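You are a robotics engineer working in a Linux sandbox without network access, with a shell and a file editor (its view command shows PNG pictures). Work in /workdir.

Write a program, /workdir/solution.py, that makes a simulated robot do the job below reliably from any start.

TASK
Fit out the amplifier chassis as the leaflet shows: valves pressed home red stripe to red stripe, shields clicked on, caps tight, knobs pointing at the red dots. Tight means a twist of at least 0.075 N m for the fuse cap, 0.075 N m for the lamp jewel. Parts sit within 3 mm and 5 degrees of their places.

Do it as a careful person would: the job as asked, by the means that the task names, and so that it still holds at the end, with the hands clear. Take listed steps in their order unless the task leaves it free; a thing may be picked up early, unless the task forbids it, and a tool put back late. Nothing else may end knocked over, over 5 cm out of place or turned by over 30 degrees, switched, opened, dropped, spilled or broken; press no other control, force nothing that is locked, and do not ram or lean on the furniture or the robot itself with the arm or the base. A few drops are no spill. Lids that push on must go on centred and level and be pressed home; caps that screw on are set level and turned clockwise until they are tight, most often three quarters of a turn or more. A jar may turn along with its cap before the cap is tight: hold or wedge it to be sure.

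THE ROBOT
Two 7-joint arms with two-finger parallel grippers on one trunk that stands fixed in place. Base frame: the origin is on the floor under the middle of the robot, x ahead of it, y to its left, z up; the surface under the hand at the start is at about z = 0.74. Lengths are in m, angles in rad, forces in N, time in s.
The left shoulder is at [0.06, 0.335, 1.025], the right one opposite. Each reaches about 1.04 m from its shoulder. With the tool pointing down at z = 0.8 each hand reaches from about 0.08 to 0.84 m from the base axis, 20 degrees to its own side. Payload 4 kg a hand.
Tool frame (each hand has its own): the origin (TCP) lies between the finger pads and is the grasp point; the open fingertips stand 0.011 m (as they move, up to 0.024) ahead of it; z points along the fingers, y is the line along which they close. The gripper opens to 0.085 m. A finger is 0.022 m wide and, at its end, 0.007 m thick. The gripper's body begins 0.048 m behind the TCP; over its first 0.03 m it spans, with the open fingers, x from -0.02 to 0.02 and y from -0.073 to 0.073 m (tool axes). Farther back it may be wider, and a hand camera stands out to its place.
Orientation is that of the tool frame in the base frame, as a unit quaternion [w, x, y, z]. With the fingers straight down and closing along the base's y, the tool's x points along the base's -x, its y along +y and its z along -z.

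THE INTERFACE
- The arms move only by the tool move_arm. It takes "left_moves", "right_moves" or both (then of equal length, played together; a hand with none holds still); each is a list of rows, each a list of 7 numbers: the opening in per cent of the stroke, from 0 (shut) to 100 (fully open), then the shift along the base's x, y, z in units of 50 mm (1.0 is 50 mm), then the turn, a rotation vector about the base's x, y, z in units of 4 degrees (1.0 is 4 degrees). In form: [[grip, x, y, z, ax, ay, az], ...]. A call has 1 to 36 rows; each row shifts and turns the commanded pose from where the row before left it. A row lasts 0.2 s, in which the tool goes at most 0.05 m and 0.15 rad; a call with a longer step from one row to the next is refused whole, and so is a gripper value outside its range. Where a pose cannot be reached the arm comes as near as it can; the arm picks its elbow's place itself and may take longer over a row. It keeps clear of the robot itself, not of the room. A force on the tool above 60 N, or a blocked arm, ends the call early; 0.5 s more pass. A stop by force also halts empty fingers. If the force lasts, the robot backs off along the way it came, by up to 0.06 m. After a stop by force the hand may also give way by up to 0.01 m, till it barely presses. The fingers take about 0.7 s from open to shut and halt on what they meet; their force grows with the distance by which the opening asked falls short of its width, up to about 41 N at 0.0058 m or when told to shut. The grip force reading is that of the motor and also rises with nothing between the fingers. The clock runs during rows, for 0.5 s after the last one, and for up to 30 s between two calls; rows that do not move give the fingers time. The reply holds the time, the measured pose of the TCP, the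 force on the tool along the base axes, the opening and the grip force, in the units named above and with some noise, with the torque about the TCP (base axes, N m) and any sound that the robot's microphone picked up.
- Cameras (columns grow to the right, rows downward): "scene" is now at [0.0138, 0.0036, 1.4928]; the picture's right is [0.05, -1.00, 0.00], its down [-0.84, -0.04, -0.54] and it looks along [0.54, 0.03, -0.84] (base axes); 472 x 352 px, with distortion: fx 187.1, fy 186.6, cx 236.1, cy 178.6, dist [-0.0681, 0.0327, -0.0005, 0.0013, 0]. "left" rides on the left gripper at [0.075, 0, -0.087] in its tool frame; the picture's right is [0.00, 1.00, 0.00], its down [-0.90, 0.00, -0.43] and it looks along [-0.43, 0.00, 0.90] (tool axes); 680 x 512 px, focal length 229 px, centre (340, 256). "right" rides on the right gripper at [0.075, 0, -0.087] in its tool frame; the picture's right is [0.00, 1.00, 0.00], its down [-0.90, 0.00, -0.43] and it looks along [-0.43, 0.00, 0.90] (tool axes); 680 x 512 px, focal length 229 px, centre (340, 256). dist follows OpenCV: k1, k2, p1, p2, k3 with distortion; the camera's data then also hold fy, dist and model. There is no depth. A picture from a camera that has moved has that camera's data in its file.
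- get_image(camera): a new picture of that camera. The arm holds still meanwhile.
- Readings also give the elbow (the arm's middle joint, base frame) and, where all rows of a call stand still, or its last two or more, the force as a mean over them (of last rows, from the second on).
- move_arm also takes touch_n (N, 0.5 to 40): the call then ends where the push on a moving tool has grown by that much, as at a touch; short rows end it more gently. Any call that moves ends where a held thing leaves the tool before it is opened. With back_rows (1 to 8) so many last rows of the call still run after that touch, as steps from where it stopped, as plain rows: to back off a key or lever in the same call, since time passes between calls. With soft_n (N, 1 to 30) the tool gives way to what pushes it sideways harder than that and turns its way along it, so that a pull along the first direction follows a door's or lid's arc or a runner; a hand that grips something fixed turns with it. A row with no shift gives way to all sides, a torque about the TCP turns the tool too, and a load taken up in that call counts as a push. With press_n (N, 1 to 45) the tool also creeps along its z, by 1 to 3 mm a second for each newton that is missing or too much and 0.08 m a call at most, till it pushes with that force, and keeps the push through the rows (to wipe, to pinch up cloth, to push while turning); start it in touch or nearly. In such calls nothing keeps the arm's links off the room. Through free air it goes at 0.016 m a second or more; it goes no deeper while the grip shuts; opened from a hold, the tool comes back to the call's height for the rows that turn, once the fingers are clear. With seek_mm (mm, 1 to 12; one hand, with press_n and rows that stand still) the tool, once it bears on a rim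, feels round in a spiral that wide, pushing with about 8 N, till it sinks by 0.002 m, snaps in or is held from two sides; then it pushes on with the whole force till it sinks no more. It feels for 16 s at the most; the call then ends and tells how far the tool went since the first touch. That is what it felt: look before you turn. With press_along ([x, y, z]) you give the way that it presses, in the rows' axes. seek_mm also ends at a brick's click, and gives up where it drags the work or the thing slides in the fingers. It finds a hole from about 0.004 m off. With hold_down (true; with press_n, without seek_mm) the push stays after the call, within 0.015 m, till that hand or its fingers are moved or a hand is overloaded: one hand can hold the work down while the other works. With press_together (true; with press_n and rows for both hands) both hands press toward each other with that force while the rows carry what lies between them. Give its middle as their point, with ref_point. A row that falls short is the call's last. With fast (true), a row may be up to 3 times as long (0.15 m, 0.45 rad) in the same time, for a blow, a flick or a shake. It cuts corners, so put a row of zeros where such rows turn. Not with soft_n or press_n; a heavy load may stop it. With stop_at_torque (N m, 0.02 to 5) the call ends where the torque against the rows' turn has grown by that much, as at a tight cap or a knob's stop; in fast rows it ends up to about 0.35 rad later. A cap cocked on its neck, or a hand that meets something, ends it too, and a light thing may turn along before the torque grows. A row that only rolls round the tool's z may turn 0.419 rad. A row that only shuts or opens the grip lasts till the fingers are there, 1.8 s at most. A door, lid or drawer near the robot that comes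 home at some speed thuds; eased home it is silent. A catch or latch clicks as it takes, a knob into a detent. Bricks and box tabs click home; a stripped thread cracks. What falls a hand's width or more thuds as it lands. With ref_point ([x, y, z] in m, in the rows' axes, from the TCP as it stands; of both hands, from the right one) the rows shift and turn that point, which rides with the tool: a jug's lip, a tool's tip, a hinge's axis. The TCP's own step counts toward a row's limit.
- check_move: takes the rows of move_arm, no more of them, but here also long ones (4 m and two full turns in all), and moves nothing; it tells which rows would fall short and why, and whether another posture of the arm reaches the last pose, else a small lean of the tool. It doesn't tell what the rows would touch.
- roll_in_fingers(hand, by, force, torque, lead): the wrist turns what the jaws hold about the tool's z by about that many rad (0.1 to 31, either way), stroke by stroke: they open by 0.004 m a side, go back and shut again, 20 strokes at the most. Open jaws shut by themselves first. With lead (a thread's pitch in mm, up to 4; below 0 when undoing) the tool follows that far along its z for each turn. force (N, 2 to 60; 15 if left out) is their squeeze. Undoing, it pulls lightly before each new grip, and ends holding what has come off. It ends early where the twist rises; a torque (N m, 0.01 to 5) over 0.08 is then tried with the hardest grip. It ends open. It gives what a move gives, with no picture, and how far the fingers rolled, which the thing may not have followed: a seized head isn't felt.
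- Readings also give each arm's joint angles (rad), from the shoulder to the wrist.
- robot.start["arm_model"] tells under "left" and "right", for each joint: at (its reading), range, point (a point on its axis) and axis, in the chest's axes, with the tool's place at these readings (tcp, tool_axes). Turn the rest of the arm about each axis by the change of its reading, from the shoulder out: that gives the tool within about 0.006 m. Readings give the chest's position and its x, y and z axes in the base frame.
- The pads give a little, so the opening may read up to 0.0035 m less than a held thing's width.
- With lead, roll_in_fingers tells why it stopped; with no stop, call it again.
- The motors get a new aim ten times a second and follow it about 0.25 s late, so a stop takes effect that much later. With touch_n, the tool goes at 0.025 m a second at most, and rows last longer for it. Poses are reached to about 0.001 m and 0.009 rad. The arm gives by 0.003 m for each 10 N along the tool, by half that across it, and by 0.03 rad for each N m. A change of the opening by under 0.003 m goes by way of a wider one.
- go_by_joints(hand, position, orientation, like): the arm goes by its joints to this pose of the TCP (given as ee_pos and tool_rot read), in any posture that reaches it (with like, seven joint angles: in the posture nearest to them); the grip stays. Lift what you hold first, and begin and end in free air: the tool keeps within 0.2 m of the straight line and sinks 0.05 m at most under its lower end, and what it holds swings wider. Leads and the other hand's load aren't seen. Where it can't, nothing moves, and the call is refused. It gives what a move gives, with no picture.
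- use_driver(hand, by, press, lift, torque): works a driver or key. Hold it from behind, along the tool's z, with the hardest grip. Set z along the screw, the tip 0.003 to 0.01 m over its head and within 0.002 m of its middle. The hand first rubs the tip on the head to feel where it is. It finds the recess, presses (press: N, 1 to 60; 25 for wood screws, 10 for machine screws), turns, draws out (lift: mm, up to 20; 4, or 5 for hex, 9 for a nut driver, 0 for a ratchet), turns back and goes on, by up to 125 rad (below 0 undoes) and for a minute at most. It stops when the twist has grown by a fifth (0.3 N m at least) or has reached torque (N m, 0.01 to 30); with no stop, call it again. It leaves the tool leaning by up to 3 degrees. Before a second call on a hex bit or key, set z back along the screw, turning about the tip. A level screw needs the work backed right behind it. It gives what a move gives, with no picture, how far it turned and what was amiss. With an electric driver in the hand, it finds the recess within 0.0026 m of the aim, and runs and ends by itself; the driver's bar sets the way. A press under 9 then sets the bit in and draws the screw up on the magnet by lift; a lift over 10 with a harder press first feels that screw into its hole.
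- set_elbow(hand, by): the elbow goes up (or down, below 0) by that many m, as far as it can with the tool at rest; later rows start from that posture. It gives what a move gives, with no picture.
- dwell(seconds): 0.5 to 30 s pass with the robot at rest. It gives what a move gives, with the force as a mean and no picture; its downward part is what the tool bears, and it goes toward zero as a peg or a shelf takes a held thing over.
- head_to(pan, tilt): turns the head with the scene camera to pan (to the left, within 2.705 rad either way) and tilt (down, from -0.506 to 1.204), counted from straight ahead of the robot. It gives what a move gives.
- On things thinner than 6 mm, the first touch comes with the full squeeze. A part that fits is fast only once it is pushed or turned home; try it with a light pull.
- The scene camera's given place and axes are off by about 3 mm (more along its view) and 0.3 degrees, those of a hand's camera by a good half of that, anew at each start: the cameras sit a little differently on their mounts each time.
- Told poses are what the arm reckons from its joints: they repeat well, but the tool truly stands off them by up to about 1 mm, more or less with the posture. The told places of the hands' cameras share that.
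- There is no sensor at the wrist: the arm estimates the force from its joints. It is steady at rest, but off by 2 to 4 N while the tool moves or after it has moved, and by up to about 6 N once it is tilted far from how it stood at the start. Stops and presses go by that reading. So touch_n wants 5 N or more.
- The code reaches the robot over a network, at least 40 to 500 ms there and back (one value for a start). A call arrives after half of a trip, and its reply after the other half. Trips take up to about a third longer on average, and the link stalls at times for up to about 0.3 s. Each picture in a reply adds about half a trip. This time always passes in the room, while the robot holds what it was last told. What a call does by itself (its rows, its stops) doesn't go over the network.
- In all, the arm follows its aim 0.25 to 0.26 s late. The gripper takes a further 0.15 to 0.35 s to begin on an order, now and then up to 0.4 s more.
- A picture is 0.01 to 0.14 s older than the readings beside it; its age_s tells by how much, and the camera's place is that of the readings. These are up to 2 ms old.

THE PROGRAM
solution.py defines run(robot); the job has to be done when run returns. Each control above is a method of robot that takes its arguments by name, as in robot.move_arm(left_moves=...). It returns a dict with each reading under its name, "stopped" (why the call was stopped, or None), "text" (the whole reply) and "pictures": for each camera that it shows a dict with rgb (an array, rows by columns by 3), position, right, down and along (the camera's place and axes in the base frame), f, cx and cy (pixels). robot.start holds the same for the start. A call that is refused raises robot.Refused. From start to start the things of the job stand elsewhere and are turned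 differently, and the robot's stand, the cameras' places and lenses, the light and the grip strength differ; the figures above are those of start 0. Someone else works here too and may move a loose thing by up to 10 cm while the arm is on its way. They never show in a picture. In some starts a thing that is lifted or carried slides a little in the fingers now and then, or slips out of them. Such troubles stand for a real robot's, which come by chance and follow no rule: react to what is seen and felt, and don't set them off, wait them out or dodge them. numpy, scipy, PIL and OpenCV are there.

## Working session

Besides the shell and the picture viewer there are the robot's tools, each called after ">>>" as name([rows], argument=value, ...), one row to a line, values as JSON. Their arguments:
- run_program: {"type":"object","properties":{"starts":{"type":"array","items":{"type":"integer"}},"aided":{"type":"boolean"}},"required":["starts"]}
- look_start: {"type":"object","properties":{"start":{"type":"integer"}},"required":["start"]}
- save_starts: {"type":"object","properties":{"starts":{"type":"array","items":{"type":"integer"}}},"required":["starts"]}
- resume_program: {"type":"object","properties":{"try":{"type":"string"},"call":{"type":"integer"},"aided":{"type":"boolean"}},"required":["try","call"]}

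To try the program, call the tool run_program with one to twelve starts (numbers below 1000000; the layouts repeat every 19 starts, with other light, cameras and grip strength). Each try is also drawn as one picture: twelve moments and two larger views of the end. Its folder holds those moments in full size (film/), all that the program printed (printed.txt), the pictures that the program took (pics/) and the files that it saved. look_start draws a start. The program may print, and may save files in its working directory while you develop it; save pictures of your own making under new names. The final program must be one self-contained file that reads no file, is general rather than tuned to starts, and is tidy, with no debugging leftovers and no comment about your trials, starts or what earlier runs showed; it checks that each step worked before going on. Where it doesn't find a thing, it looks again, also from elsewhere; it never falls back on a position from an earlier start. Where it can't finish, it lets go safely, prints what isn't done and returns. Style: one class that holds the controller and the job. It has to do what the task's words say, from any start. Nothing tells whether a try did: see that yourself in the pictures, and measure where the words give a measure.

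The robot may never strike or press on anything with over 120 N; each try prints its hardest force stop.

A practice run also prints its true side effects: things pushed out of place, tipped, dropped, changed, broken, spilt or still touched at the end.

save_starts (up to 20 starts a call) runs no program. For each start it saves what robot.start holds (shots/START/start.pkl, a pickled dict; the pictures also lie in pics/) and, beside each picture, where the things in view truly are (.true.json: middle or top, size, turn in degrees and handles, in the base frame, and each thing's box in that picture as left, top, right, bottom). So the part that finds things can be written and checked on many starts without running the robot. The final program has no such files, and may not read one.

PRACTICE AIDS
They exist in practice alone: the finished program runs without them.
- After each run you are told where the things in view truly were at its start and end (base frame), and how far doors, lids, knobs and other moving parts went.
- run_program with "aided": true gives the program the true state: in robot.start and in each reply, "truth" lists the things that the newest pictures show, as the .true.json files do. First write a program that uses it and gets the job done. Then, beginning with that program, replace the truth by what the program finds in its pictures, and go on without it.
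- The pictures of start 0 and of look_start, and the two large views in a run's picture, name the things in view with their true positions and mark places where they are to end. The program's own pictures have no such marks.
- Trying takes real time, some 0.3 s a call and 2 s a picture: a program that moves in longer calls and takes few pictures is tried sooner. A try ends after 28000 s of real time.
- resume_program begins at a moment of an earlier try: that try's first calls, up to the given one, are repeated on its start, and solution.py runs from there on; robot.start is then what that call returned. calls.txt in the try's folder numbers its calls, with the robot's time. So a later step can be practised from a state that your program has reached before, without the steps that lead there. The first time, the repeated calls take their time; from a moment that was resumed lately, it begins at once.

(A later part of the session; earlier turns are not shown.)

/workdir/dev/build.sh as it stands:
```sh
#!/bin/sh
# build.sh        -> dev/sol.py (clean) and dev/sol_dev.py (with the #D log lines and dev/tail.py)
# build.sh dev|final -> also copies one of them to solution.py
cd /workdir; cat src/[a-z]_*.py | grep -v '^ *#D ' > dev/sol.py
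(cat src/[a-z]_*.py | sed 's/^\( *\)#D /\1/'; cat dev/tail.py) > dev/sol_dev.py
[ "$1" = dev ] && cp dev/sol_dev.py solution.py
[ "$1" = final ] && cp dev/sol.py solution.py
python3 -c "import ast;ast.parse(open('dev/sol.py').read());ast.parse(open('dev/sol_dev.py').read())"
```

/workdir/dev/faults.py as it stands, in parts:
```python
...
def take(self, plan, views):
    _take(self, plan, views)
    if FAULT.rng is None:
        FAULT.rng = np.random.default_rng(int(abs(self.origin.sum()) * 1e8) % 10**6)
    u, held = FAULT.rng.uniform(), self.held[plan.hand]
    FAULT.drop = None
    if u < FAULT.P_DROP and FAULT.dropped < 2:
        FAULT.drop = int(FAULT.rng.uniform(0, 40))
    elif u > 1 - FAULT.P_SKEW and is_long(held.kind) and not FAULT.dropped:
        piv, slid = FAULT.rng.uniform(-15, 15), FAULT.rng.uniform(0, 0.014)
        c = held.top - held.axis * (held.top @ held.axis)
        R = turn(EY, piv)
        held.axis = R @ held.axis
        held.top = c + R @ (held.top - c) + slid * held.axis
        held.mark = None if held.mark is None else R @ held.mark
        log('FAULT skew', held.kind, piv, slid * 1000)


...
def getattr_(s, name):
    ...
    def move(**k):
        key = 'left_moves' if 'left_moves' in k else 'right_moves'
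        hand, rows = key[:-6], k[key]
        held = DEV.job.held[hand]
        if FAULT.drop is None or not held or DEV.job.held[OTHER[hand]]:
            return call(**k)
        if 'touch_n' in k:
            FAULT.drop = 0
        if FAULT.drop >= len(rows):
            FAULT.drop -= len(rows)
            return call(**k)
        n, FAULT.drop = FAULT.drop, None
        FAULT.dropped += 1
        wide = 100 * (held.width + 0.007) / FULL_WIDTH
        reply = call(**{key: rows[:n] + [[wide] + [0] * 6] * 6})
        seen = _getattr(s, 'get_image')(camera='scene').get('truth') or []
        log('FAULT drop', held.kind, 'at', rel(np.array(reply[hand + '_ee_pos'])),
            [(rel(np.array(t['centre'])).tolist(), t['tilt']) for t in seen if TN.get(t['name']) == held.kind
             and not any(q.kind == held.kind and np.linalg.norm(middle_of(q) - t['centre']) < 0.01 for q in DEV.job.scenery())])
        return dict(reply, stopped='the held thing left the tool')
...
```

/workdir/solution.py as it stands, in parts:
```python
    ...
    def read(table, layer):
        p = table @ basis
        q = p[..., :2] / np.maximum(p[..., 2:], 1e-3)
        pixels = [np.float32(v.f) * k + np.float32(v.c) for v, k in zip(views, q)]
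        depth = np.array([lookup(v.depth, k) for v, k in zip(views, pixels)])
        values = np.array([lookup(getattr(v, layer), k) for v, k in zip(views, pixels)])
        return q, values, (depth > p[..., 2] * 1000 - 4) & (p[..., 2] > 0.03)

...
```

>>> run_program(starts=[0,1,4,6,9,15], aided=true)

```text
start 0: the program ran to its end; ended at 1029 s after 559 calls; force stops 0; side effects: none; picture: runs/031_start0/film.png
truly, at the start (base frame, m): fuse middle [0.36, 0.288, 0.76], turned -96.0 degrees; pilot bulb middle [0.331, 0.006, 0.753], turned -172.0 degrees; fuse cap middle [0.329, -0.244, 0.749], turned -155.0 degrees; lamp jewel middle [0.387, -0.133, 0.751], turned 12.0 degrees; small valve middle [0.471, 0.223, 0.782], turned -131.0 degrees; small valve middle [0.419, 0.281, 0.782], turned -36.0 degrees; small valve middle [0.413, 0.23, 0.782], turned -76.0 degrees; valve shield middle [0.728, -0.268, 0.773], turned -94.0 degrees; valve shield middle [0.617, -0.303, 0.773], turned 28.0 degrees; valve shield middle [0.612, -0.249, 0.773], turned 105.0 degrees; power valve middle [0.65, 0.306, 0.781], turned -165.0 degrees; power valve middle [0.528, 0.217, 0.787], turned -151.0 degrees; rectifier valve middle [0.476, 0.275, 0.794], turned -71.0 degrees; amplifier knob middle [0.489, -0.204, 0.748], turned -55.0 degrees; amplifier knob middle [0.534, -0.195, 0.748], turned -132.0 degrees; amplifier knob middle [0.422, -0.249, 0.748], turned -169.0 degrees
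truly, at the end (base frame, m): lamp jewel middle [0.457, -0.072, 0.818], turned -18.0 degrees; small valve middle [0.515, 0.035, 0.83], turned -90.0 degrees; small valve middle [0.515, 0.08, 0.83], turned -91.0 degrees; small valve middle [0.515, 0.125, 0.83], turned -90.0 degrees; valve shield middle [0.728, -0.268, 0.773], turned -94.0 degrees; valve shield middle [0.515, 0.035, 0.83], turned 83.0 degrees; valve shield middle [0.612, -0.249, 0.773], turned 105.0 degrees; power valve middle [0.65, 0.306, 0.781], turned -165.0 degrees; power valve middle [0.528, 0.217, 0.787], turned -151.0 degrees; rectifier valve middle [0.476, 0.275, 0.794], turned -71.0 degrees; amplifier knob middle [0.422, -0.249, 0.748], turned -169.0 degrees; amplifier knob middle [0.4, -0.175, 0.748], turned 20.0 degrees; tuning button middle [0.377, -0.568, 0.744], turned -75.0 degrees; machine head middle [0.423, -0.628, 0.746], turned -82.0 degrees; machine head middle [0.423, -0.699, 0.746], turned -100.0 degrees; tuning button middle [0.376, -0.506, 0.744], turned -90.0 degrees
CRASH
CRASH
not done: shield, power valve, rectifier, knob

start 1: the program ran to its end; ended at 695 s after 324 calls; force stops 0; side effects: none; picture: runs/031_start1/film.png
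truly, at the start (base frame, m): fuse middle [0.413, 0.322, 0.76], turned -96.0 degrees; pilot bulb middle [0.356, 0.273, 0.753], turned 149.0 degrees; fuse cap middle [0.437, -0.18, 0.749], turned 176.0 degrees; lamp jewel middle [0.348, -0.042, 0.751], turned -131.0 degrees; small valve middle [0.524, 0.259, 0.782], turned -131.0 degrees; small valve middle [0.449, 0.412, 0.769], turned 25.0 degrees; small valve middle [0.418, 0.206, 0.75], turned 145.0 degrees; valve shield middle [0.612, -0.19, 0.773], turned 95.0 degrees; valve shield middle [0.664, -0.244, 0.773], turned 19.0 degrees; valve shield middle [0.555, -0.158, 0.773], turned -92.0 degrees; power valve middle [0.658, 0.307, 0.781], turned -53.0 degrees; power valve middle [0.582, 0.253, 0.787], turned -151.0 degrees; rectifier valve middle [0.53, 0.311, 0.794], turned -71.0 degrees; amplifier knob middle [0.401, -0.08, 0.748], turned -18.0 degrees; amplifier knob middle [0.552, -0.259, 0.748], turned -167.0 degrees; amplifier knob middle [0.351, -0.089, 0.748], turned -44.0 degrees
truly, at the end (base frame, m): fuse cap middle [0.457, -0.072, 0.823], turned -102.0 degrees; lamp jewel middle [0.457, -0.022, 0.818], turned -129.0 degrees; small valve middle [0.524, 0.259, 0.782], turned -131.0 degrees; small valve middle [0.465, 0.355, 0.769], turned -5.0 degrees; small valve middle [0.418, 0.206, 0.75], turned 145.0 degrees; valve shield middle [0.612, -0.19, 0.773], turned 95.0 degrees; valve shield middle [0.664, -0.244, 0.773], turned 19.0 degrees; valve shield middle [0.555, -0.158, 0.773], turned -92.0 degrees; power valve middle [0.658, 0.307, 0.781], turned -53.0 degrees; power valve middle [0.582, 0.253, 0.787], turned -151.0 degrees; rectifier valve middle [0.529, 0.311, 0.794], turned -71.0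 degrees; amplifier knob middle [0.401, -0.08, 0.748], turned -18.0 degrees; amplifier knob middle [0.552, -0.259, 0.748], turned -167.0 degrees; amplifier knob middle [0.351, -0.089, 0.748], turned -44.0 degrees; amplifier knob middle [0.441, -0.243, 0.748], turned -162.0 degrees; machine head middle [0.423, -0.649, 0.746], turned -100.0 degrees
CRASH
not done: small valve, shield, power valve, rectifier, knob

start 4: the program ran to its end; ended at 659 s after 357 calls; force stops 0; side effects: none; picture: runs/031_start4/film.png
truly, at the start (base frame, m): fuse middle [0.351, 0.277, 0.76], turned -92.0 degrees; pilot bulb middle [0.353, 0.34, 0.753], turned -61.0 degrees; fuse cap middle [0.455, -0.222, 0.749], turned 98.0 degrees; lamp jewel middle [0.339, -0.328, 0.751], turned 18.0 degrees; small valve middle [0.466, 0.222, 0.782], turned -127.0 degrees; small valve middle [0.448, 0.338, 0.769], turned -35.0 degrees; small valve middle [0.408, 0.224, 0.782], turned -72.0 degrees; valve shield middle [0.562, -0.217, 0.773], turned -88.0 degrees; valve shield middle [0.543, -0.303, 0.773], turned 48.0 degrees; valve shield middle [0.513, -0.195, 0.773], turned -114.0 degrees; power valve middle [0.526, 0.272, 0.787], turned -52.0 degrees; power valve middle [0.524, 0.22, 0.787], turned -147.0 degrees; rectifier valve middle [0.468, 0.274, 0.794], turned -67.0 degrees; amplifier knob middle [0.513, -0.25, 0.748], turned 91.0 degrees; amplifier knob middle [0.48, -0.288, 0.748], turned 1.0 degrees; amplifier knob middle [0.293, -0.179, 0.748], turned -179.0 degrees
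truly, at the end (base frame, m): fuse cap middle [0.407, -0.122, 0.823], turned -67.0 degrees; lamp jewel middle [0.407, -0.072, 0.818], turned -91.0 degrees; small valve middle [0.466, 0.222, 0.782], turned -127.0 degrees; small valve middle [0.465, 0.035, 0.838], turned -91.0 degrees; small valve middle [0.465, 0.125, 0.83], turned -90.0 degrees; valve shield middle [0.562, -0.217, 0.773], turned -88.0 degrees; valve shield middle [0.543, -0.303, 0.773], turned 48.0 degrees; valve shield middle [0.513, -0.195, 0.773], turned -114.0 degrees; power valve middle [0.526, 0.272, 0.787], turned -52.0 degrees; power valve middle [0.524, 0.22, 0.787], turned -147.0 degrees; rectifier valve middle [0.468, 0.274, 0.794], turned -67.0 degrees; amplifier knob middle [0.513, -0.25, 0.748], turned 91.0 degrees; amplifier knob middle [0.48, -0.288, 0.748], turned 1.0 degrees; amplifier knob middle [0.293, -0.179, 0.748], turned -179.0 degrees; amplifier knob middle [0.291, -0.265, 0.748], turned -81.0 degrees; machine head middle [0.373, -0.628, 0.746], turned -82.0 degrees
CRASH
not done: small valve, shield, power valve, rectifier, knob

start 6: the program ran to its end; ended at 273 s after 203 calls; force stops 0; side effects: none; picture: runs/031_start6/film.png
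truly, at the start (base frame, m): fuse middle [0.351, 0.249, 0.76], turned -89.0 degrees; pilot bulb middle [0.452, 0.349, 0.753], turned -38.0 degrees; fuse cap middle [0.331, -0.181, 0.749], turned 33.0 degrees; lamp jewel middle [0.282, -0.347, 0.751], turned 86.0 degrees; small valve middle [0.468, 0.199, 0.782], turned -124.0 degrees; small valve middle [0.435, 0.313, 0.769], turned 149.0 degrees; small valve middle [0.41, 0.198, 0.782], turned -69.0 degrees; valve shield middle [0.564, -0.212, 0.773], turned -101.0 degrees; valve shield middle [0.551, -0.287, 0.773], turned -85.0 degrees; valve shield middle [0.517, -0.199, 0.773], turned -94.0 degrees; power valve middle [0.607, 0.282, 0.781], turned -152.0 degrees; power valve middle [0.526, 0.199, 0.787], turned -144.0 degrees; rectifier valve middle [0.468, 0.251, 0.794], turned -64.0 degrees; amplifier knob middle [0.469, -0.221, 0.748], turned -118.0 degrees; amplifier knob middle [0.449, -0.303, 0.748], turned -122.0 degrees; amplifier knob middle [0.329, -0.101, 0.748], turned -8.0 degrees
truly, at the end (base frame, m): pilot bulb middle [0.407, -0.072, 0.81], turned 169.0 degrees; fuse cap middle [0.331, -0.181, 0.749], turned 33.0 degrees; lamp jewel middle [0.282, -0.347, 0.751], turned 86.0 degrees; small valve middle [0.468, 0.199, 0.782], turned -124.0 degrees; small valve middle [0.435, 0.313, 0.769], turned 149.0 degrees; small valve middle [0.41, 0.198, 0.782], turned -69.0 degrees; valve shield middle [0.564, -0.212, 0.773], turned -101.0 degrees; valve shield middle [0.551, -0.287, 0.773], turned -85.0 degrees; valve shield middle [0.517, -0.199, 0.773], turned -94.0 degrees; power valve middle [0.607, 0.282, 0.781], turned -152.0 degrees; power valve middle [0.526, 0.199, 0.787], turned -144.0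 degrees; rectifier valve middle [0.468, 0.251, 0.794], turned -64.0 degrees; amplifier knob middle [0.469, -0.221, 0.748], turned -118.0 degrees; amplifier knob middle [0.449, -0.303, 0.748], turned -122.0 degrees; amplifier knob middle [0.329, -0.101, 0.748], turned -8.0 degrees; amplifier knob middle [0.37, -0.23, 0.748], turned -87.0 degrees
CRASH
not done: fuse, jewel, fuse cap, small valve, shield, power valve, rectifier, knob

start 9: the program ran to its end; ended at 221 s after 157 calls; force stops 0; side effects: none; picture: runs/031_start9/film.png
truly, at the start (base frame, m): pilot bulb middle [0.329, 0.013, 0.753], turned -54.0 degrees; fuse cap middle [0.337, -0.081, 0.749], turned 1.0 degrees; lamp jewel middle [0.369, -0.312, 0.751], turned -39.0 degrees; small valve middle [0.498, 0.227, 0.782], turned -132.0 degrees; small valve middle [0.447, 0.286, 0.782], turned -37.0 degrees; small valve middle [0.435, 0.2, 0.769], turned -18.0 degrees; valve shield middle [0.61, -0.212, 0.773], turned -90.0 degrees; valve shield middle [0.769, -0.286, 0.773], turned -120.0 degrees; valve shield middle [0.558, -0.225, 0.773], turned -93.0 degrees; power valve middle [0.694, 0.276, 0.781], turned -116.0 degrees; power valve middle [0.556, 0.22, 0.787], turned -152.0 degrees; rectifier valve middle [0.504, 0.279, 0.794], turned -72.0 degrees; amplifier knob middle [0.384, -0.098, 0.748], turned -56.0 degrees; amplifier knob middle [0.495, -0.308, 0.748], turned 7.0 degrees; amplifier knob middle [0.33, -0.151, 0.748], turned -19.0 degrees; amplifier knob middle [0.411, -0.304, 0.748], turned 177.0 degrees
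truly, at the end (base frame, m): pilot bulb middle [0.521, -0.094, 0.801], turned -133.0 degrees; fuse cap middle [0.337, -0.081, 0.749], turned 1.0 degrees; lamp jewel middle [0.369, -0.312, 0.751], turned -39.0 degrees; small valve middle [0.498, 0.227, 0.782], turned -132.0 degrees; small valve middle [0.447, 0.286, 0.782], turned -37.0 degrees; small valve middle [0.435, 0.2, 0.769], turned -18.0 degrees; valve shield middle [0.61, -0.212, 0.773], turned -90.0 degrees; valve shield middle [0.769, -0.286, 0.773], turned -120.0 degrees; valve shield middle [0.558, -0.225, 0.773], turned -93.0 degrees; power valve middle [0.694, 0.276, 0.781], turned -116.0 degrees; power valve middle [0.556, 0.22, 0.787], turned -152.0 degrees; rectifier valve middle [0.504, 0.279, 0.794], turned -72.0 degrees; amplifier knob middle [0.384, -0.098, 0.748], turned -56.0 degrees; amplifier knob middle [0.495, -0.308, 0.748], turned 7.0 degrees; amplifier knob middle [0.33, -0.151, 0.748], turned -19.0 degrees; amplifier knob middle [0.411, -0.304, 0.748], turned 177.0 degrees
CRASH
not done: bulb, fuse, jewel, fuse cap, small valve, shield, power valve, rectifier, knob

start 15: the program ran to its end; ended at 230 s after 153 calls; force stops 0; side effects: none; picture: runs/031_start15/film.png
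truly, at the start (base frame, m): fuse middle [0.358, 0.266, 0.76], turned -91.0 degrees; pilot bulb middle [0.338, 0.315, 0.753], turned -45.0 degrees; fuse cap middle [0.294, -0.08, 0.749], turned -167.0 degrees; lamp jewel middle [0.278, -0.235, 0.751], turned -51.0 degrees; small valve middle [0.475, 0.213, 0.782], turned -126.0 degrees; small valve middle [0.409, 0.301, 0.769], turned -68.0 degrees; small valve middle [0.417, 0.213, 0.782], turned -71.0 degrees; valve shield middle [0.509, -0.26, 0.773], turned -108.0 degrees; valve shield middle [0.611, -0.258, 0.773], turned 46.0 degrees; valve shield middle [0.513, -0.202, 0.773], turned -76.0 degrees; power valve middle [0.68, 0.305, 0.781], turned -2.0 degrees; power valve middle [0.533, 0.212, 0.787], turned -146.0 degrees; rectifier valve middle [0.475, 0.265, 0.794], turned -66.0 degrees; amplifier knob middle [0.456, -0.221, 0.748], turned -73.0 degrees; amplifier knob middle [0.41, -0.186, 0.748], turned -166.0 degrees; amplifier knob middle [0.286, -0.138, 0.748], turned 152.0 degrees
truly, at the end (base frame, m): fuse middle [0.358, 0.266, 0.76], turned -91.0 degrees; pilot bulb middle [0.351, 0.329, 0.745], turned -42.0 degrees; fuse cap middle [0.294, -0.08, 0.749], turned -167.0 degrees; lamp jewel middle [0.278, -0.235, 0.751], turned -51.0 degrees; small valve middle [0.475, 0.213, 0.782], turned -126.0 degrees; small valve middle [0.409, 0.301, 0.769], turned -68.0 degrees; small valve middle [0.417, 0.213, 0.782], turned -71.0 degrees; valve shield middle [0.509, -0.26, 0.773], turned -108.0 degrees; valve shield middle [0.611, -0.258, 0.773], turned 46.0 degrees; valve shield middle [0.513, -0.202, 0.773], turned -76.0 degrees; power valve middle [0.68, 0.305, 0.781], turned -2.0 degrees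; power valve middle [0.533, 0.212, 0.787], turned -146.0 degrees; rectifier valve middle [0.475, 0.265, 0.794], turned -66.0 degrees; amplifier knob middle [0.456, -0.221, 0.748], turned -73.0 degrees; amplifier knob middle [0.41, -0.186, 0.748], turned -166.0 degrees; amplifier knob middle [0.286, -0.138, 0.748], turned 152.0 degrees
CRASH
not done: bulb, fuse, jewel, fuse cap, small valve, shield, power valve, rectifier, knob
```

```bash
cd /workdir; grep -A14 -m1 Traceback runs/031_start6/log.txt | cut -c1-200 | tail -8; for r in 0 1 4 9 15; do grep -E '^[A-Za-z]*Error' runs/031_start$r/log.txt | cut -c1-150; done; grep -E 'FAULT' runs/031_*/log.txt | cut -c10-170
```

```text
  File "solution.py", line 2304, in fit_all
    if not _fit_all(self, kind):
           ~~~~~~~~^^^^^^^^^^^^
  File "solution.py", line 2117, in fit_all
    self.bring_on(holder)
    ~~~~~~~~~~~~~^^^^^^^^
  File "solution.py", line 1901, in bring_on
    self.insert(hand, plan.site, plan.axes[0])
AttributeError: 'types.SimpleNamespace' object has no attribute 'kind'
AttributeError: 'types.SimpleNamespace' object has no attribute 'kind'
AttributeError: 'types.SimpleNamespace' object has no attribute 'kind'
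AttributeError: 'types.SimpleNamespace' object has no attribute 'kind'
AttributeError: 'types.SimpleNamespace' object has no attribute 'kind'
start0/log.txt:709#391 FAULT skew small valve 14.75 2.29
start0/log.txt:832#454 FAULT skew small valve 9.92 2.33
```

```bash
cd /workdir; sed -i "s/not any(q.kind == held.kind/not any(getattr(q, 'kind', '') == held.kind/" dev/faults.py; awk -F'#' '{split($2,a," "); if (a[1]>=385 && a[1]<=500) print}' runs/031_start0/log.txt | grep -v '  > move' | cut -c1-200 | head -50;  awk -F'#' '{split($2,a," "); if (a[1]>=320) print}' runs/031_start4/log.txt | grep -v '  > move' | cut -c1-200 | head -8
```

```text
701#387   glimpse 0.75 small valve@[-97 281 -14] tilt 0 tr 1.01 mark -126.5 |err [-1.2  0.4  0. ] ttilt 0 merr -0.5
707#390   shut 20.80 40.60 off [-0.  -0.1 -0.3] F [-2.1, -1.7, 2.4]
709#391 FAULT skew small valve 14.75 2.29
709#391 on left insert 0.56 [14.5 -2.6 80. ]
714#394   load small valve@[ 1 81 61] tilt 0 mark -179.8 |err [-1.9 -6.4  0.4] ttilt 15 turned 4.35 sg 7.26
714#394   hover small valve@[ 1 81 61] tilt 0 mark -179.8 |err [-1.9 -6.4  0.4] ttilt 15 marks 7 [-0.3  0.   0. ]
718#396   touch [0.2 0.3 8.7] False [-0.3, 0.3, 1.1]
720#397   press [ 0.5 -0.6  8.3] False [-3.5, 0.0, 17.0]
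725#398   seek [2.4 5.5 3.1] False [-1.9, -1.0, 1.5]
727#399 !! small valve: the small valve did not go in
747#410   in air [-17.   14.7 167.4] small valve@[-138    1   50] tilt 23 tr 0.80 mark -87.3 |err [-0.9 -0.2 -1.8] ttilt 23 moved [ 1.2 -2.  -3.8] by 17.04
753#412 on left insert 2.97 [-2.3  0.4 80. ]
757#415   load small valve@[ 0 79 60] tilt 0 mark -179.8 |err [-0.5 -0.4 -2.2] ttilt 2 merr 0.2 turned 0.00 sg 31.62
757#415   hover small valve@[ 0 79 60] tilt 0 mark -179.8 |err [-0.5 -0.4 -2.2] ttilt 2 merr 0.2 marks 6 [-0.6  0.3  0. ]
762#418   touch [1.2 0.4 3.2] False [-1.8, -0.7, -0.2]
764#419   press [ 1.   0.1 -1.4] True [-5.2, 1.7, 17.1]
778#429 check small valve@[ 0 81 33] tilt 0 tr 0.86 mark 179.4 |err [-0.3  0.3  0. ] ttilt 2 merr 0.4 sg 0.96 off [0.2 1.2 0. ] other 0.05 [0.5 0.9 0.6] 1.51 True
803#442 seen left small valve@[-45 223 -14] tilt 0 tr 1.00 mark 138.8 |err [-0.4  0.5  0. ] ttilt 0 merr -0.2 sg 0.56 was 0.99
803#442 grasp right slant 0 insert 1.16 [  0.   0. -70.]
822#449   glimpse 0.82 small valve@[-45 223 -14] tilt 0 tr 1.00 mark 138.9 |err [-0.2  0.5  0. ] ttilt 0 merr -0.1
829#453   shut 20.80 40.90 off [-0.5  0.  -0.2] F [-0.5, 1.2, 0.0]
832#454 FAULT skew small valve 9.92 2.33
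832#454 on right insert 0.64 [ -4.9  -8.5 -30. ]
836#457   load small valve@[ 0 35 61] tilt 0 mark 179.7 |err [-4.5  2.4  2.4] ttilt 10 turned 4.14 sg 1.76
836#457   hover small valve@[ 0 35 61] tilt 0 mark 179.7 |err [-4.5  2.4  2.4] ttilt 10 marks 8 [0.1 0.1 0. ]
840#459   touch [-0.3  0.7 10.3] False [-2.0, 1.5, -0.2]
857#460   seek [-0.8 -1.2  9.8] False [-0.2, -0.5, 9.2]
859#461 !! small valve: the small valve did not go in
879#472   in air [  18.1    9.8 -168.3] small valve@[-137    2   48] tilt 22 tr 0.69 mark 44.8 |err [-1.   0.9 -0.5] ttilt 21 moved [-1.5  1.2 -5.7] by 10.47
884#474   unwind left [-1.389, 0.494, -0.89, 1.665, 0.407, 1.18, 2.143]
887#475   unwound left [-0.951, 0.361, -0.222, 1.679, 0.087, 1.112, 2.45]
887#475 on right stand 3.00 [  0.5   0.  -90. ]
893#478   down small valve@[-146    2  -27] tilt 0 tr 1.00 mark 124.4 above 1.12
918#494 seen left small valve@[-146    2  -27] tilt 0 tr 1.02 mark 124.6 |err [-0.6 -0.4  0. ] ttilt 0 merr 0.6 sg 0.61 was 1.00
918#494 grasp left slant 0 insert 0.42 [0. 0. 0.]
923#498   glimpse 0.82 small valve@[-146    2  -27] tilt 0 tr 1.05 mark 124.6 |err [-0.6 -0.4  0. ] ttilt 0 merr 0.6
604#327 check small valve@[  0 124  33] tilt 0 tr 0.73 mark 179.7 |err [-0.6 -1.6  0. ] ttilt 1 merr -0.3 sg 0.64 off [ 0.2 -0.6  0. ] other 0.11 [-3.2 -0.4  2.2] 16.79 True
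622#339 seen left small valve@[-17 338 -27] tilt 0 tr 0.88 mark -124.9 |err [-0.2 -0.9  0. ] ttilt 0 merr 0.1 sg 0.54 was 0.91
622#339 grasp left slant 0 insert 0.39 [ 0.  0. 80.]
628#343   glimpse 0.78 small valve@[-16 338 -27] tilt 0 tr 0.92 mark -124.9 |err [-0.  -0.9  0. ] ttilt 0 merr 0.1
635#347   shut 21.10 37.80 off [ 0.5  0.1 -0.2] F [0.8, 0.5, -0.2]
637#348 on left insert 0.33 [-0.2  0.3 30. ]
637#351 Traceback (most recent call last):
637#351 !! stopped: 'types.SimpleNamespace' object has no attribute 'kind'
```

```bash
cd /workdir; sed -i "s/uniform(0, 40)/uniform(0, 30)/" dev/faults.py; sh dev/build.sh dev; cat dev/faults.py >> solution.py; python -c "import ast;ast.parse(open('solution.py').read())"; rm -f runs/031*/p*.pkl; df -h /workdir | tail -1
```

```text
/dev/vda        252G   35G   47G  43% /
```

>>> run_program(starts=[0,4,6,9,15,12], aided=true)

```text
start 0: the program ran to its end; ended at 2158 s after 1235 calls; force stops 0; side effects: none; picture: runs/032_start0/film.png
truly, at the start (base frame, m): fuse middle [0.36, 0.288, 0.76], turned -96.0 degrees; pilot bulb middle [0.331, 0.006, 0.753], turned -172.0 degrees; fuse cap middle [0.329, -0.244, 0.749], turned -155.0 degrees; lamp jewel middle [0.387, -0.133, 0.751], turned 12.0 degrees; small valve middle [0.471, 0.223, 0.782], turned -131.0 degrees; small valve middle [0.419, 0.281, 0.782], turned -36.0 degrees; small valve middle [0.413, 0.23, 0.782], turned -76.0 degrees; valve shield middle [0.728, -0.268, 0.773], turned -94.0 degrees; valve shield middle [0.617, -0.303, 0.773], turned 28.0 degrees; valve shield middle [0.612, -0.249, 0.773], turned 105.0 degrees; power valve middle [0.65, 0.306, 0.781], turned -165.0 degrees; power valve middle [0.528, 0.217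, 0.787], turned -151.0 degrees; rectifier valve middle [0.476, 0.275, 0.794], turned -71.0 degrees; amplifier knob middle [0.489, -0.204, 0.748], turned -55.0 degrees; amplifier knob middle [0.534, -0.195, 0.748], turned -132.0 degrees; amplifier knob middle [0.422, -0.249, 0.748], turned -169.0 degrees
truly, at the end (base frame, m): lamp jewel middle [0.457, -0.072, 0.818], turned -57.0 degrees; valve shield middle [0.515, 0.125, 0.83], turned -112.0 degrees; valve shield middle [0.515, 0.035, 0.83], turned 108.0 degrees; valve shield middle [0.515, 0.08, 0.83], turned 165.0 degrees; power valve middle [0.516, -0.068, 0.838], turned -89.0 degrees; power valve middle [0.515, -0.018, 0.838], turned -91.0 degrees; rectifier valve middle [0.515, -0.122, 0.845], turned -91.0 degrees; amplifier knob middle [0.457, 0.026, 0.807], turned -90.0 degrees; amplifier knob middle [0.457, -0.02, 0.807], turned -90.0 degrees; amplifier knob middle [0.457, 0.072, 0.807], turned -91.0 degrees; amplifier knob middle [0.457, 0.118, 0.807], turned -90.0 degrees; tuning button middle [0.377, -0.568, 0.744], turned -75.0 degrees; machine head middle [0.423, -0.628, 0.746], turned -82.0 degrees; machine head middle [0.423, -0.699, 0.746], turned -100.0 degrees; tuning button middle [0.376, -0.506, 0.744], turned -90.0 degrees; black power lead middle [0.365, 0.483, 0.743]
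all parts are fitted

start 4: the program ran to its end; ended at 2445 s after 1394 calls; force stops 0; side effects: none; picture: runs/032_start4/film.png
truly, at the start (base frame, m): fuse middle [0.351, 0.277, 0.76], turned -92.0 degrees; pilot bulb middle [0.353, 0.34, 0.753], turned -61.0 degrees; fuse cap middle [0.455, -0.222, 0.749], turned 98.0 degrees; lamp jewel middle [0.339, -0.328, 0.751], turned 18.0 degrees; small valve middle [0.466, 0.222, 0.782], turned -127.0 degrees; small valve middle [0.448, 0.338, 0.769], turned -35.0 degrees; small valve middle [0.408, 0.224, 0.782], turned -72.0 degrees; valve shield middle [0.562, -0.217, 0.773], turned -88.0 degrees; valve shield middle [0.543, -0.303, 0.773], turned 48.0 degrees; valve shield middle [0.513, -0.195, 0.773], turned -114.0 degrees; power valve middle [0.526, 0.272, 0.787], turned -52.0 degrees; power valve middle [0.524, 0.22, 0.787], turned -147.0 degrees; rectifier valve middle [0.468, 0.274, 0.794], turned -67.0 degrees; amplifier knob middle [0.513, -0.25, 0.748], turned 91.0 degrees; amplifier knob middle [0.48, -0.288, 0.748], turned 1.0 degrees; amplifier knob middle [0.293, -0.179, 0.748], turned -179.0 degrees
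truly, at the end (base frame, m): fuse middle [0.369, 0.155, 0.756], turned -157.0 degrees; fuse cap middle [0.407, -0.122, 0.823], turned -49.0 degrees; lamp jewel middle [0.407, -0.072, 0.818], turned 35.0 degrees; valve shield middle [0.465, 0.08, 0.83], turned 171.0 degrees; valve shield middle [0.465, 0.035, 0.83], turned -159.0 degrees; valve shield middle [0.465, 0.125, 0.83], turned 36.0 degrees; power valve middle [0.465, -0.018, 0.838], turned -91.0 degrees; power valve middle [0.466, -0.068, 0.838], turned -90.0 degrees; rectifier valve middle [0.465, -0.122, 0.845], turned -90.0 degrees; amplifier knob middle [0.407, -0.02, 0.807], turned -90.0 degrees; amplifier knob middle [0.407, 0.026, 0.807], turned -90.0 degrees; amplifier knob middle [0.407, 0.072, 0.807], turned -90.0 degrees; amplifier knob middle [0.407, 0.118, 0.807], turned -90.0 degrees; machine head middle [0.373, -0.628, 0.746], turned -82.0 degrees; tuning button middle [0.327, -0.568, 0.744], turned -75.0 degrees; machine head middle [0.373, -0.699, 0.746], turned -100.0 degrees
all parts are fitted

start 6: the program ran to its end; ended at 2166 s after 1495 calls; force stops 0; side effects: none; picture: runs/032_start6/film.png
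truly, at the start (base frame, m): fuse middle [0.351, 0.249, 0.76], turned -89.0 degrees; pilot bulb middle [0.452, 0.349, 0.753], turned -38.0 degrees; fuse cap middle [0.331, -0.181, 0.749], turned 33.0 degrees; lamp jewel middle [0.282, -0.347, 0.751], turned 86.0 degrees; small valve middle [0.468, 0.199, 0.782], turned -124.0 degrees; small valve middle [0.435, 0.313, 0.769], turned 149.0 degrees; small valve middle [0.41, 0.198, 0.782], turned -69.0 degrees; valve shield middle [0.564, -0.212, 0.773], turned -101.0 degrees; valve shield middle [0.551, -0.287, 0.773], turned -85.0 degrees; valve shield middle [0.517, -0.199, 0.773], turned -94.0 degrees; power valve middle [0.607, 0.282, 0.781], turned -152.0 degrees; power valve middle [0.526, 0.199, 0.787], turned -144.0 degrees; rectifier valve middle [0.468, 0.251, 0.794], turned -64.0 degrees; amplifier knob middle [0.469, -0.221, 0.748], turned -118.0 degrees; amplifier knob middle [0.449, -0.303, 0.748], turned -122.0 degrees; amplifier knob middle [0.329, -0.101, 0.748], turned -8.0 degrees
truly, at the end (base frame, m): fuse cap middle [0.407, -0.122, 0.823], turned -150.0 degrees; lamp jewel middle [0.407, -0.072, 0.82], turned 40.0 degrees; valve shield middle [0.465, 0.08, 0.83], turned -132.0 degrees; valve shield middle [0.465, 0.035, 0.83], turned 26.0 degrees; valve shield middle [0.465, 0.125, 0.83], turned 29.0 degrees; power valve middle [0.466, -0.068, 0.838], turned -90.0 degrees; power valve middle [0.466, -0.018, 0.838], turned -87.0 degrees; rectifier valve middle [0.466, -0.122, 0.845], turned -90.0 degrees; amplifier knob middle [0.407, 0.026, 0.807], turned -90.0 degrees; amplifier knob middle [0.407, -0.02, 0.808], turned -69.0 degrees; amplifier knob middle [0.407, 0.072, 0.807],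 turned -89.0 degrees; amplifier knob middle [0.407, 0.118, 0.807], turned -89.0 degrees; machine head middle [0.373, -0.628, 0.746], turned -82.0 degrees; tuning button middle [0.327, -0.567, 0.744], turned -75.0 degrees; machine head middle [0.373, -0.699, 0.746], turned -100.0 degrees; tuning button middle [0.326, -0.506, 0.744], turned -90.0 degrees
all parts are fitted

start 9: the program ran to its end; ended at 3995 s after 2097 calls; force stops 0; side effects: none; picture: runs/032_start9/film.png
truly, at the start (base frame, m): pilot bulb middle [0.329, 0.013, 0.753], turned -54.0 degrees; fuse cap middle [0.337, -0.081, 0.749], turned 1.0 degrees; lamp jewel middle [0.369, -0.312, 0.751], turned -39.0 degrees; small valve middle [0.498, 0.227, 0.782], turned -132.0 degrees; small valve middle [0.447, 0.286, 0.782], turned -37.0 degrees; small valve middle [0.435, 0.2, 0.769], turned -18.0 degrees; valve shield middle [0.61, -0.212, 0.773], turned -90.0 degrees; valve shield middle [0.769, -0.286, 0.773], turned -120.0 degrees; valve shield middle [0.558, -0.225, 0.773], turned -93.0 degrees; power valve middle [0.694, 0.276, 0.781], turned -116.0 degrees; power valve middle [0.556, 0.22, 0.787], turned -152.0 degrees; rectifier valve middle [0.504, 0.279, 0.794], turned -72.0 degrees; amplifier knob middle [0.384, -0.098, 0.748], turned -56.0 degrees; amplifier knob middle [0.495, -0.308, 0.748], turned 7.0 degrees; amplifier knob middle [0.33, -0.151, 0.748], turned -19.0 degrees; amplifier knob middle [0.411, -0.304, 0.748], turned 177.0 degrees
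truly, at the end (base frame, m): fuse middle [0.42, 0.015, 0.743], turned 2.0 degrees; fuse cap middle [0.457, -0.122, 0.823], turned 8.0 degrees; lamp jewel middle [0.457, -0.072, 0.818], turned 176.0 degrees; valve shield middle [0.515, 0.035, 0.83], turned -32.0 degrees; valve shield middle [0.515, 0.125, 0.83], turned -30.0 degrees; valve shield middle [0.515, 0.08, 0.83], turned -4.0 degrees; power valve middle [0.515, -0.018, 0.838], turned -90.0 degrees; power valve middle [0.516, -0.068, 0.838], turned -89.0 degrees; rectifier valve middle [0.515, -0.122, 0.845], turned -90.0 degrees; amplifier knob middle [0.349, 0.001, 0.748], turned 169.0 degrees; amplifier knob middle [0.457, -0.02, 0.807], turned -90.0 degrees; amplifier knob middle [0.457, 0.118, 0.807], turned -114.0 degrees; amplifier knob middle [0.457, 0.026, 0.807], turned -89.0 degrees; tuning button middle [0.377, -0.568, 0.744], turned -75.0 degrees; machine head middle [0.423, -0.628, 0.746], turned -82.0 degrees; machine head middle [0.423, -0.699, 0.746], turned -100.0 degrees
all parts are fitted

start 15: the program ran to its end; ended at 2376 s after 1324 calls; force stops 0; side effects: none; picture: runs/032_start15/film.png
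truly, at the start (base frame, m): fuse middle [0.358, 0.266, 0.76], turned -91.0 degrees; pilot bulb middle [0.338, 0.315, 0.753], turned -45.0 degrees; fuse cap middle [0.294, -0.08, 0.749], turned -167.0 degrees; lamp jewel middle [0.278, -0.235, 0.751], turned -51.0 degrees; small valve middle [0.475, 0.213, 0.782], turned -126.0 degrees; small valve middle [0.409, 0.301, 0.769], turned -68.0 degrees; small valve middle [0.417, 0.213, 0.782], turned -71.0 degrees; valve shield middle [0.509, -0.26, 0.773], turned -108.0 degrees; valve shield middle [0.611, -0.258, 0.773], turned 46.0 degrees; valve shield middle [0.513, -0.202, 0.773], turned -76.0 degrees; power valve middle [0.68, 0.305, 0.781], turned -2.0 degrees; power valve middle [0.533, 0.212, 0.787], turned -146.0 degrees; rectifier valve middle [0.475, 0.265, 0.794], turned -66.0 degrees; amplifier knob middle [0.456, -0.221, 0.748], turned -73.0 degrees; amplifier knob middle [0.41, -0.186, 0.748], turned -166.0 degrees; amplifier knob middle [0.286, -0.138, 0.748], turned 152.0 degrees
truly, at the end (base frame, m): fuse cap middle [0.407, -0.122, 0.823], turned 13.0 degrees; lamp jewel middle [0.407, -0.072, 0.818], turned 42.0 degrees; small valve middle [0.465, 0.08, 0.83], turned -91.0 degrees; small valve middle [0.465, 0.035, 0.83], turned -91.0 degrees; valve shield middle [0.465, 0.035, 0.83], turned 112.0 degrees; valve shield middle [0.504, 0.085, 0.81], turned 47.0 degrees; valve shield middle [0.464, 0.124, 0.831], turned 87.0 degrees; power valve middle [0.466, -0.018, 0.838], turned -90.0 degrees; power valve middle [0.466, -0.068, 0.838], turned -91.0 degrees; rectifier valve middle [0.466, -0.122, 0.845], turned -91.0 degrees; amplifier knob middle [0.407, -0.02, 0.807], turned -90.0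 degrees; amplifier knob middle [0.407, 0.026, 0.807], turned -90.0 degrees; amplifier knob middle [0.407, 0.118, 0.807], turned -91.0 degrees; amplifier knob middle [0.407, 0.072, 0.807], turned -90.0 degrees; machine head middle [0.373, -0.628, 0.746], turned -82.0 degrees; tuning button middle [0.327, -0.568, 0.744], turned -75.0 degrees
all parts are fitted

start 12: the program ran to its end; ended at 2208 s after 1391 calls; force stops 0; side effects: none; picture: runs/032_start12/film.png
truly, at the start (base frame, m): fuse middle [0.375, 0.166, 0.76], turned -90.0 degrees; pilot bulb middle [0.341, -0.052, 0.753], turned -163.0 degrees; fuse cap middle [0.288, -0.18, 0.749], turned 111.0 degrees; lamp jewel middle [0.474, -0.365, 0.751], turned 151.0 degrees; small valve middle [0.499, 0.072, 0.776], turned 99.0 degrees; small valve middle [0.434, 0.166, 0.782], turned -30.0 degrees; small valve middle [0.399, 0.072, 0.776], turned 42.0 degrees; valve shield middle [0.553, -0.321, 0.773], turned -93.0 degrees; valve shield middle [0.682, -0.366, 0.773], turned -88.0 degrees; valve shield middle [0.507, -0.302, 0.773], turned -96.0 degrees; power valve middle [0.654, 0.185, 0.781], turned -106.0 degrees; power valve middle [0.55, 0.114, 0.787], turned -145.0 degrees; rectifier valve middle [0.492, 0.166, 0.794], turned -65.0 degrees; amplifier knob middle [0.328, -0.295, 0.748], turned -60.0 degrees; amplifier knob middle [0.336, -0.366, 0.748], turned 57.0 degrees; amplifier knob middle [0.332, -0.191, 0.748], turned 140.0 degrees
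truly, at the end (base frame, m): fuse cap middle [0.407, -0.222, 0.823], turned 31.0 degrees; lamp jewel middle [0.407, -0.172, 0.818], turned -117.0 degrees; small valve middle [0.54, 0.076, 0.751], turned 83.0 degrees; valve shield middle [0.465, -0.02, 0.83], turned 36.0 degrees; valve shield middle [0.465, -0.065, 0.831], turned -70.0 degrees; valve shield middle [0.465, 0.025, 0.83], turned -70.0 degrees; power valve middle [0.464, -0.118, 0.838], turned -90.0 degrees; power valve middle [0.466, -0.168, 0.838], turned -91.0 degrees; rectifier valve middle [0.465, -0.222, 0.845], turned -90.0 degrees; amplifier knob middle [0.407, 0.018, 0.807], turned -89.0 degrees; amplifier knob middle [0.407, -0.074, 0.807], turned -92.0 degrees; amplifier knob middle [0.407, -0.029, 0.808], turned -85.0 degrees; amplifier knob middle [0.407, -0.12, 0.807], turned -91.0 degrees; tuning button middle [0.326, -0.606, 0.744], turned -90.0 degrees; tuning button middle [0.327, -0.668, 0.744], turned -75.0 degrees; tuning button middle [0.327, -0.545, 0.744], turned -102.0 degrees
all parts are fitted
```

```bash
cd /workdir; for r in 0 4 6 9 15 12; do echo "== $r"; grep -E 'FAULT|!!|Trace' runs/032_start$r/log.txt | grep -vE 'slipped out|fitted' | sed 's/FAULT //; s/!! [a-z ]*: the/-/' | cut -c1-130 | awk '{k=$0; sub(/^[0-9#]* /,"",k); if (k==p) {n++} else {if (n) print "      x" n+1; n=0; print}; p=k}'; done
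```

```text
== 0
218#150 drop bulb at [-58 -72  68] [([-57, -72, 15], 0)]
273#183 - bulb is not plain to see
      x3
462#297 GAVE UP bulb
500#323 drop fuse at [ -58 -122   85] [([-50, -105, 12], 131)]
598#378 - fuse cannot be taken over
1041#587 skew small valve -2.28 13.57
1108#624 skew small valve -3.47 0.29
1300#738 skew shield 8.33 8.58
1326#747 - shield did not go in
1398#791 drop shield at [-116   25  149] [([-114, 24, -23], 0)]
1654#948 drop rectifier at [-31 195 209] [([-45, 202, -16], 109)]
1972#1134 drop knob at [ -25 -205  119] [([-24, -204, -48], 0)]
== 4
286#191 drop fuse at [-97 155 104] [([-95, 156, -40], 0)]
342#225 - fuse is not there
508#325 - fuse is not plain to see
535#339 - fuse is not there
556#351 - fuse is not plain to see
573#363 - fuse is not there
      x2
590#375 GAVE UP fuse
943#516 skew small valve -9.22 12.68
971#524 - small valve did not go in
1123#611 drop small valve at [ 0 80 88] [([1, 81, 40], 1)]
1272#701 skew shield -6.82 11.79
1341#742 drop shield at [  79 -302  121] [([79, -302, -23], 0)]
1536#860 skew power valve 12.25 13.74
1561#869 - power valve did not go in
1663#927 drop power valve at [  0 -18 113] [([-38, 28, 15], 91)]
1956#1095 - power valve did not go in
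2112#1184 drop rectifier at [  3 274  92] [([4, 275, -2], 0)]
== 6
292#216 - jewel is not there
365#268 drop jewel at [-59 -72  72] [([-59, -71, 23], 0)]
504#379 GAVE UP jewel
727#488 drop small valve at [ 1 35 87] [([-1, 36, 40], 0)]
796#538 drop small valve at [ 0 35 88] [([0, 36, 41], 2)]
1063#724 drop shield at [ 100 -210   67] [([105, -167, -42], 90)]
1198#810 drop shield at [-130  -34  133] [([-174, -241, -42], 89)]
1553#1050 - power valve did not go in
1733#1175 drop knob at [-67  38  82] [([-77, 49, 9], 0)]
1946#1333 drop knob at [-57 -20  61] [([-59, -19, 12], 0)]
1994#1366 - knob is not plain to see
2006#1378 - knob is not there
2140#1479 - knob is not plain to see
2161#1493 - knob is not there
2161#1493 GAVE UP knob
== 9
263#185 drop fuse at [ -58 -121   82] [([-28, -141, 3], 90)]
344#232 drop fuse at [-123  -26   68] [([-95, 11, -53], 90)]
401#266 !! fuse: no grip on the fuse
      x3
513#305 - fuse is not there
527#317 - fuse is not plain to see
549#331 - fuse is not there
      x2
902#531 !! fuse: no grip on the fuse
925#546 - fuse is not plain to see
      x4
984#584 GAVE UP fuse
1292#724 drop small valve at [-68 286  44] [([-67, 286, -14], 0)]
1367#772 drop small valve at [ 0 35 88] [([1, 35, 41], 1)]
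1572#903 drop shield at [  38 -192  149] [([40, -192, -23], 0)]
1876#1068 skew power valve 5.57 7.39
1912#1077 - power valve did not go in
2121#1207 drop knob at [-58 119  61] [([-57, 118, 12], 0)]
2188#1254 drop knob at [-57 118  60] [([-56, 118, 28], 0), ([-57, 118, 12], 0)]
2372#1365 - knob is not plain to see
      x2
2414#1393 - knob is not there
2610#1513 - knob did not go in
      x15
3971#2089 GAVE UP knob
== 15
356#224 drop jewel at [-157 -198   18] [([-159, -197, -45], 0)]
681#352 skew small valve 10.91 3.58
700#360 - small valve did not go in
796#415 drop small valve at [-44 253 151] [([-45, 255, -7], 0)]
1079#573 skew shield 7.63 13.40
1104#581 - shield did not go in
1186#628 drop shield at [  0 125 148] [([-1, 125, 34], 0)]
1268#676 drop shield at [-47  80 139] [([-32, 96, 34], 33), ([-1, 125, 34], 1)]
1494#806 - shield seems to have been moved
1556#844 GAVE UP shield
1664#907 drop power valve at [215 306  74] [([163, 335, -41], 93)]
1738#952 drop power valve at [-64  86 123] [([-35, 51, 15], 91)]
2024#1106 drop knob at [-74  36  63] [([-75, 36, 9], 0)]
2097#1151 drop knob at [-63  91  61] [([-65, 89, 9], 0)]
== 12
732#414 drop small valve at [ 34 174 123] [([76, 176, -45], 90)]
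776#447 !! small valve: no grip on the small valve
      x3
870#485 - small valve is not there
1008#587 !! small valve: no grip on the small valve
      x3
1085#623 - small valve is not there
1085#623 GAVE UP small valve
1240#731 drop shield at [ -3  29 116] [([1, 35, 34], 0)]
1372#822 - shield is not there
1471#909 GAVE UP shield
1510#930 skew power valve 1.56 7.20
1607#978 - power valve did not go in
1848#1139 drop knob at [-58  72  62] [([-57, 71, 12], 0)]
2046#1262 - knob is not plain to see
2064#1276 - knob is not there
2189#1375 - knob is not plain to see
2203#1389 - knob is not there
2203#1389 GAVE UP knob
```

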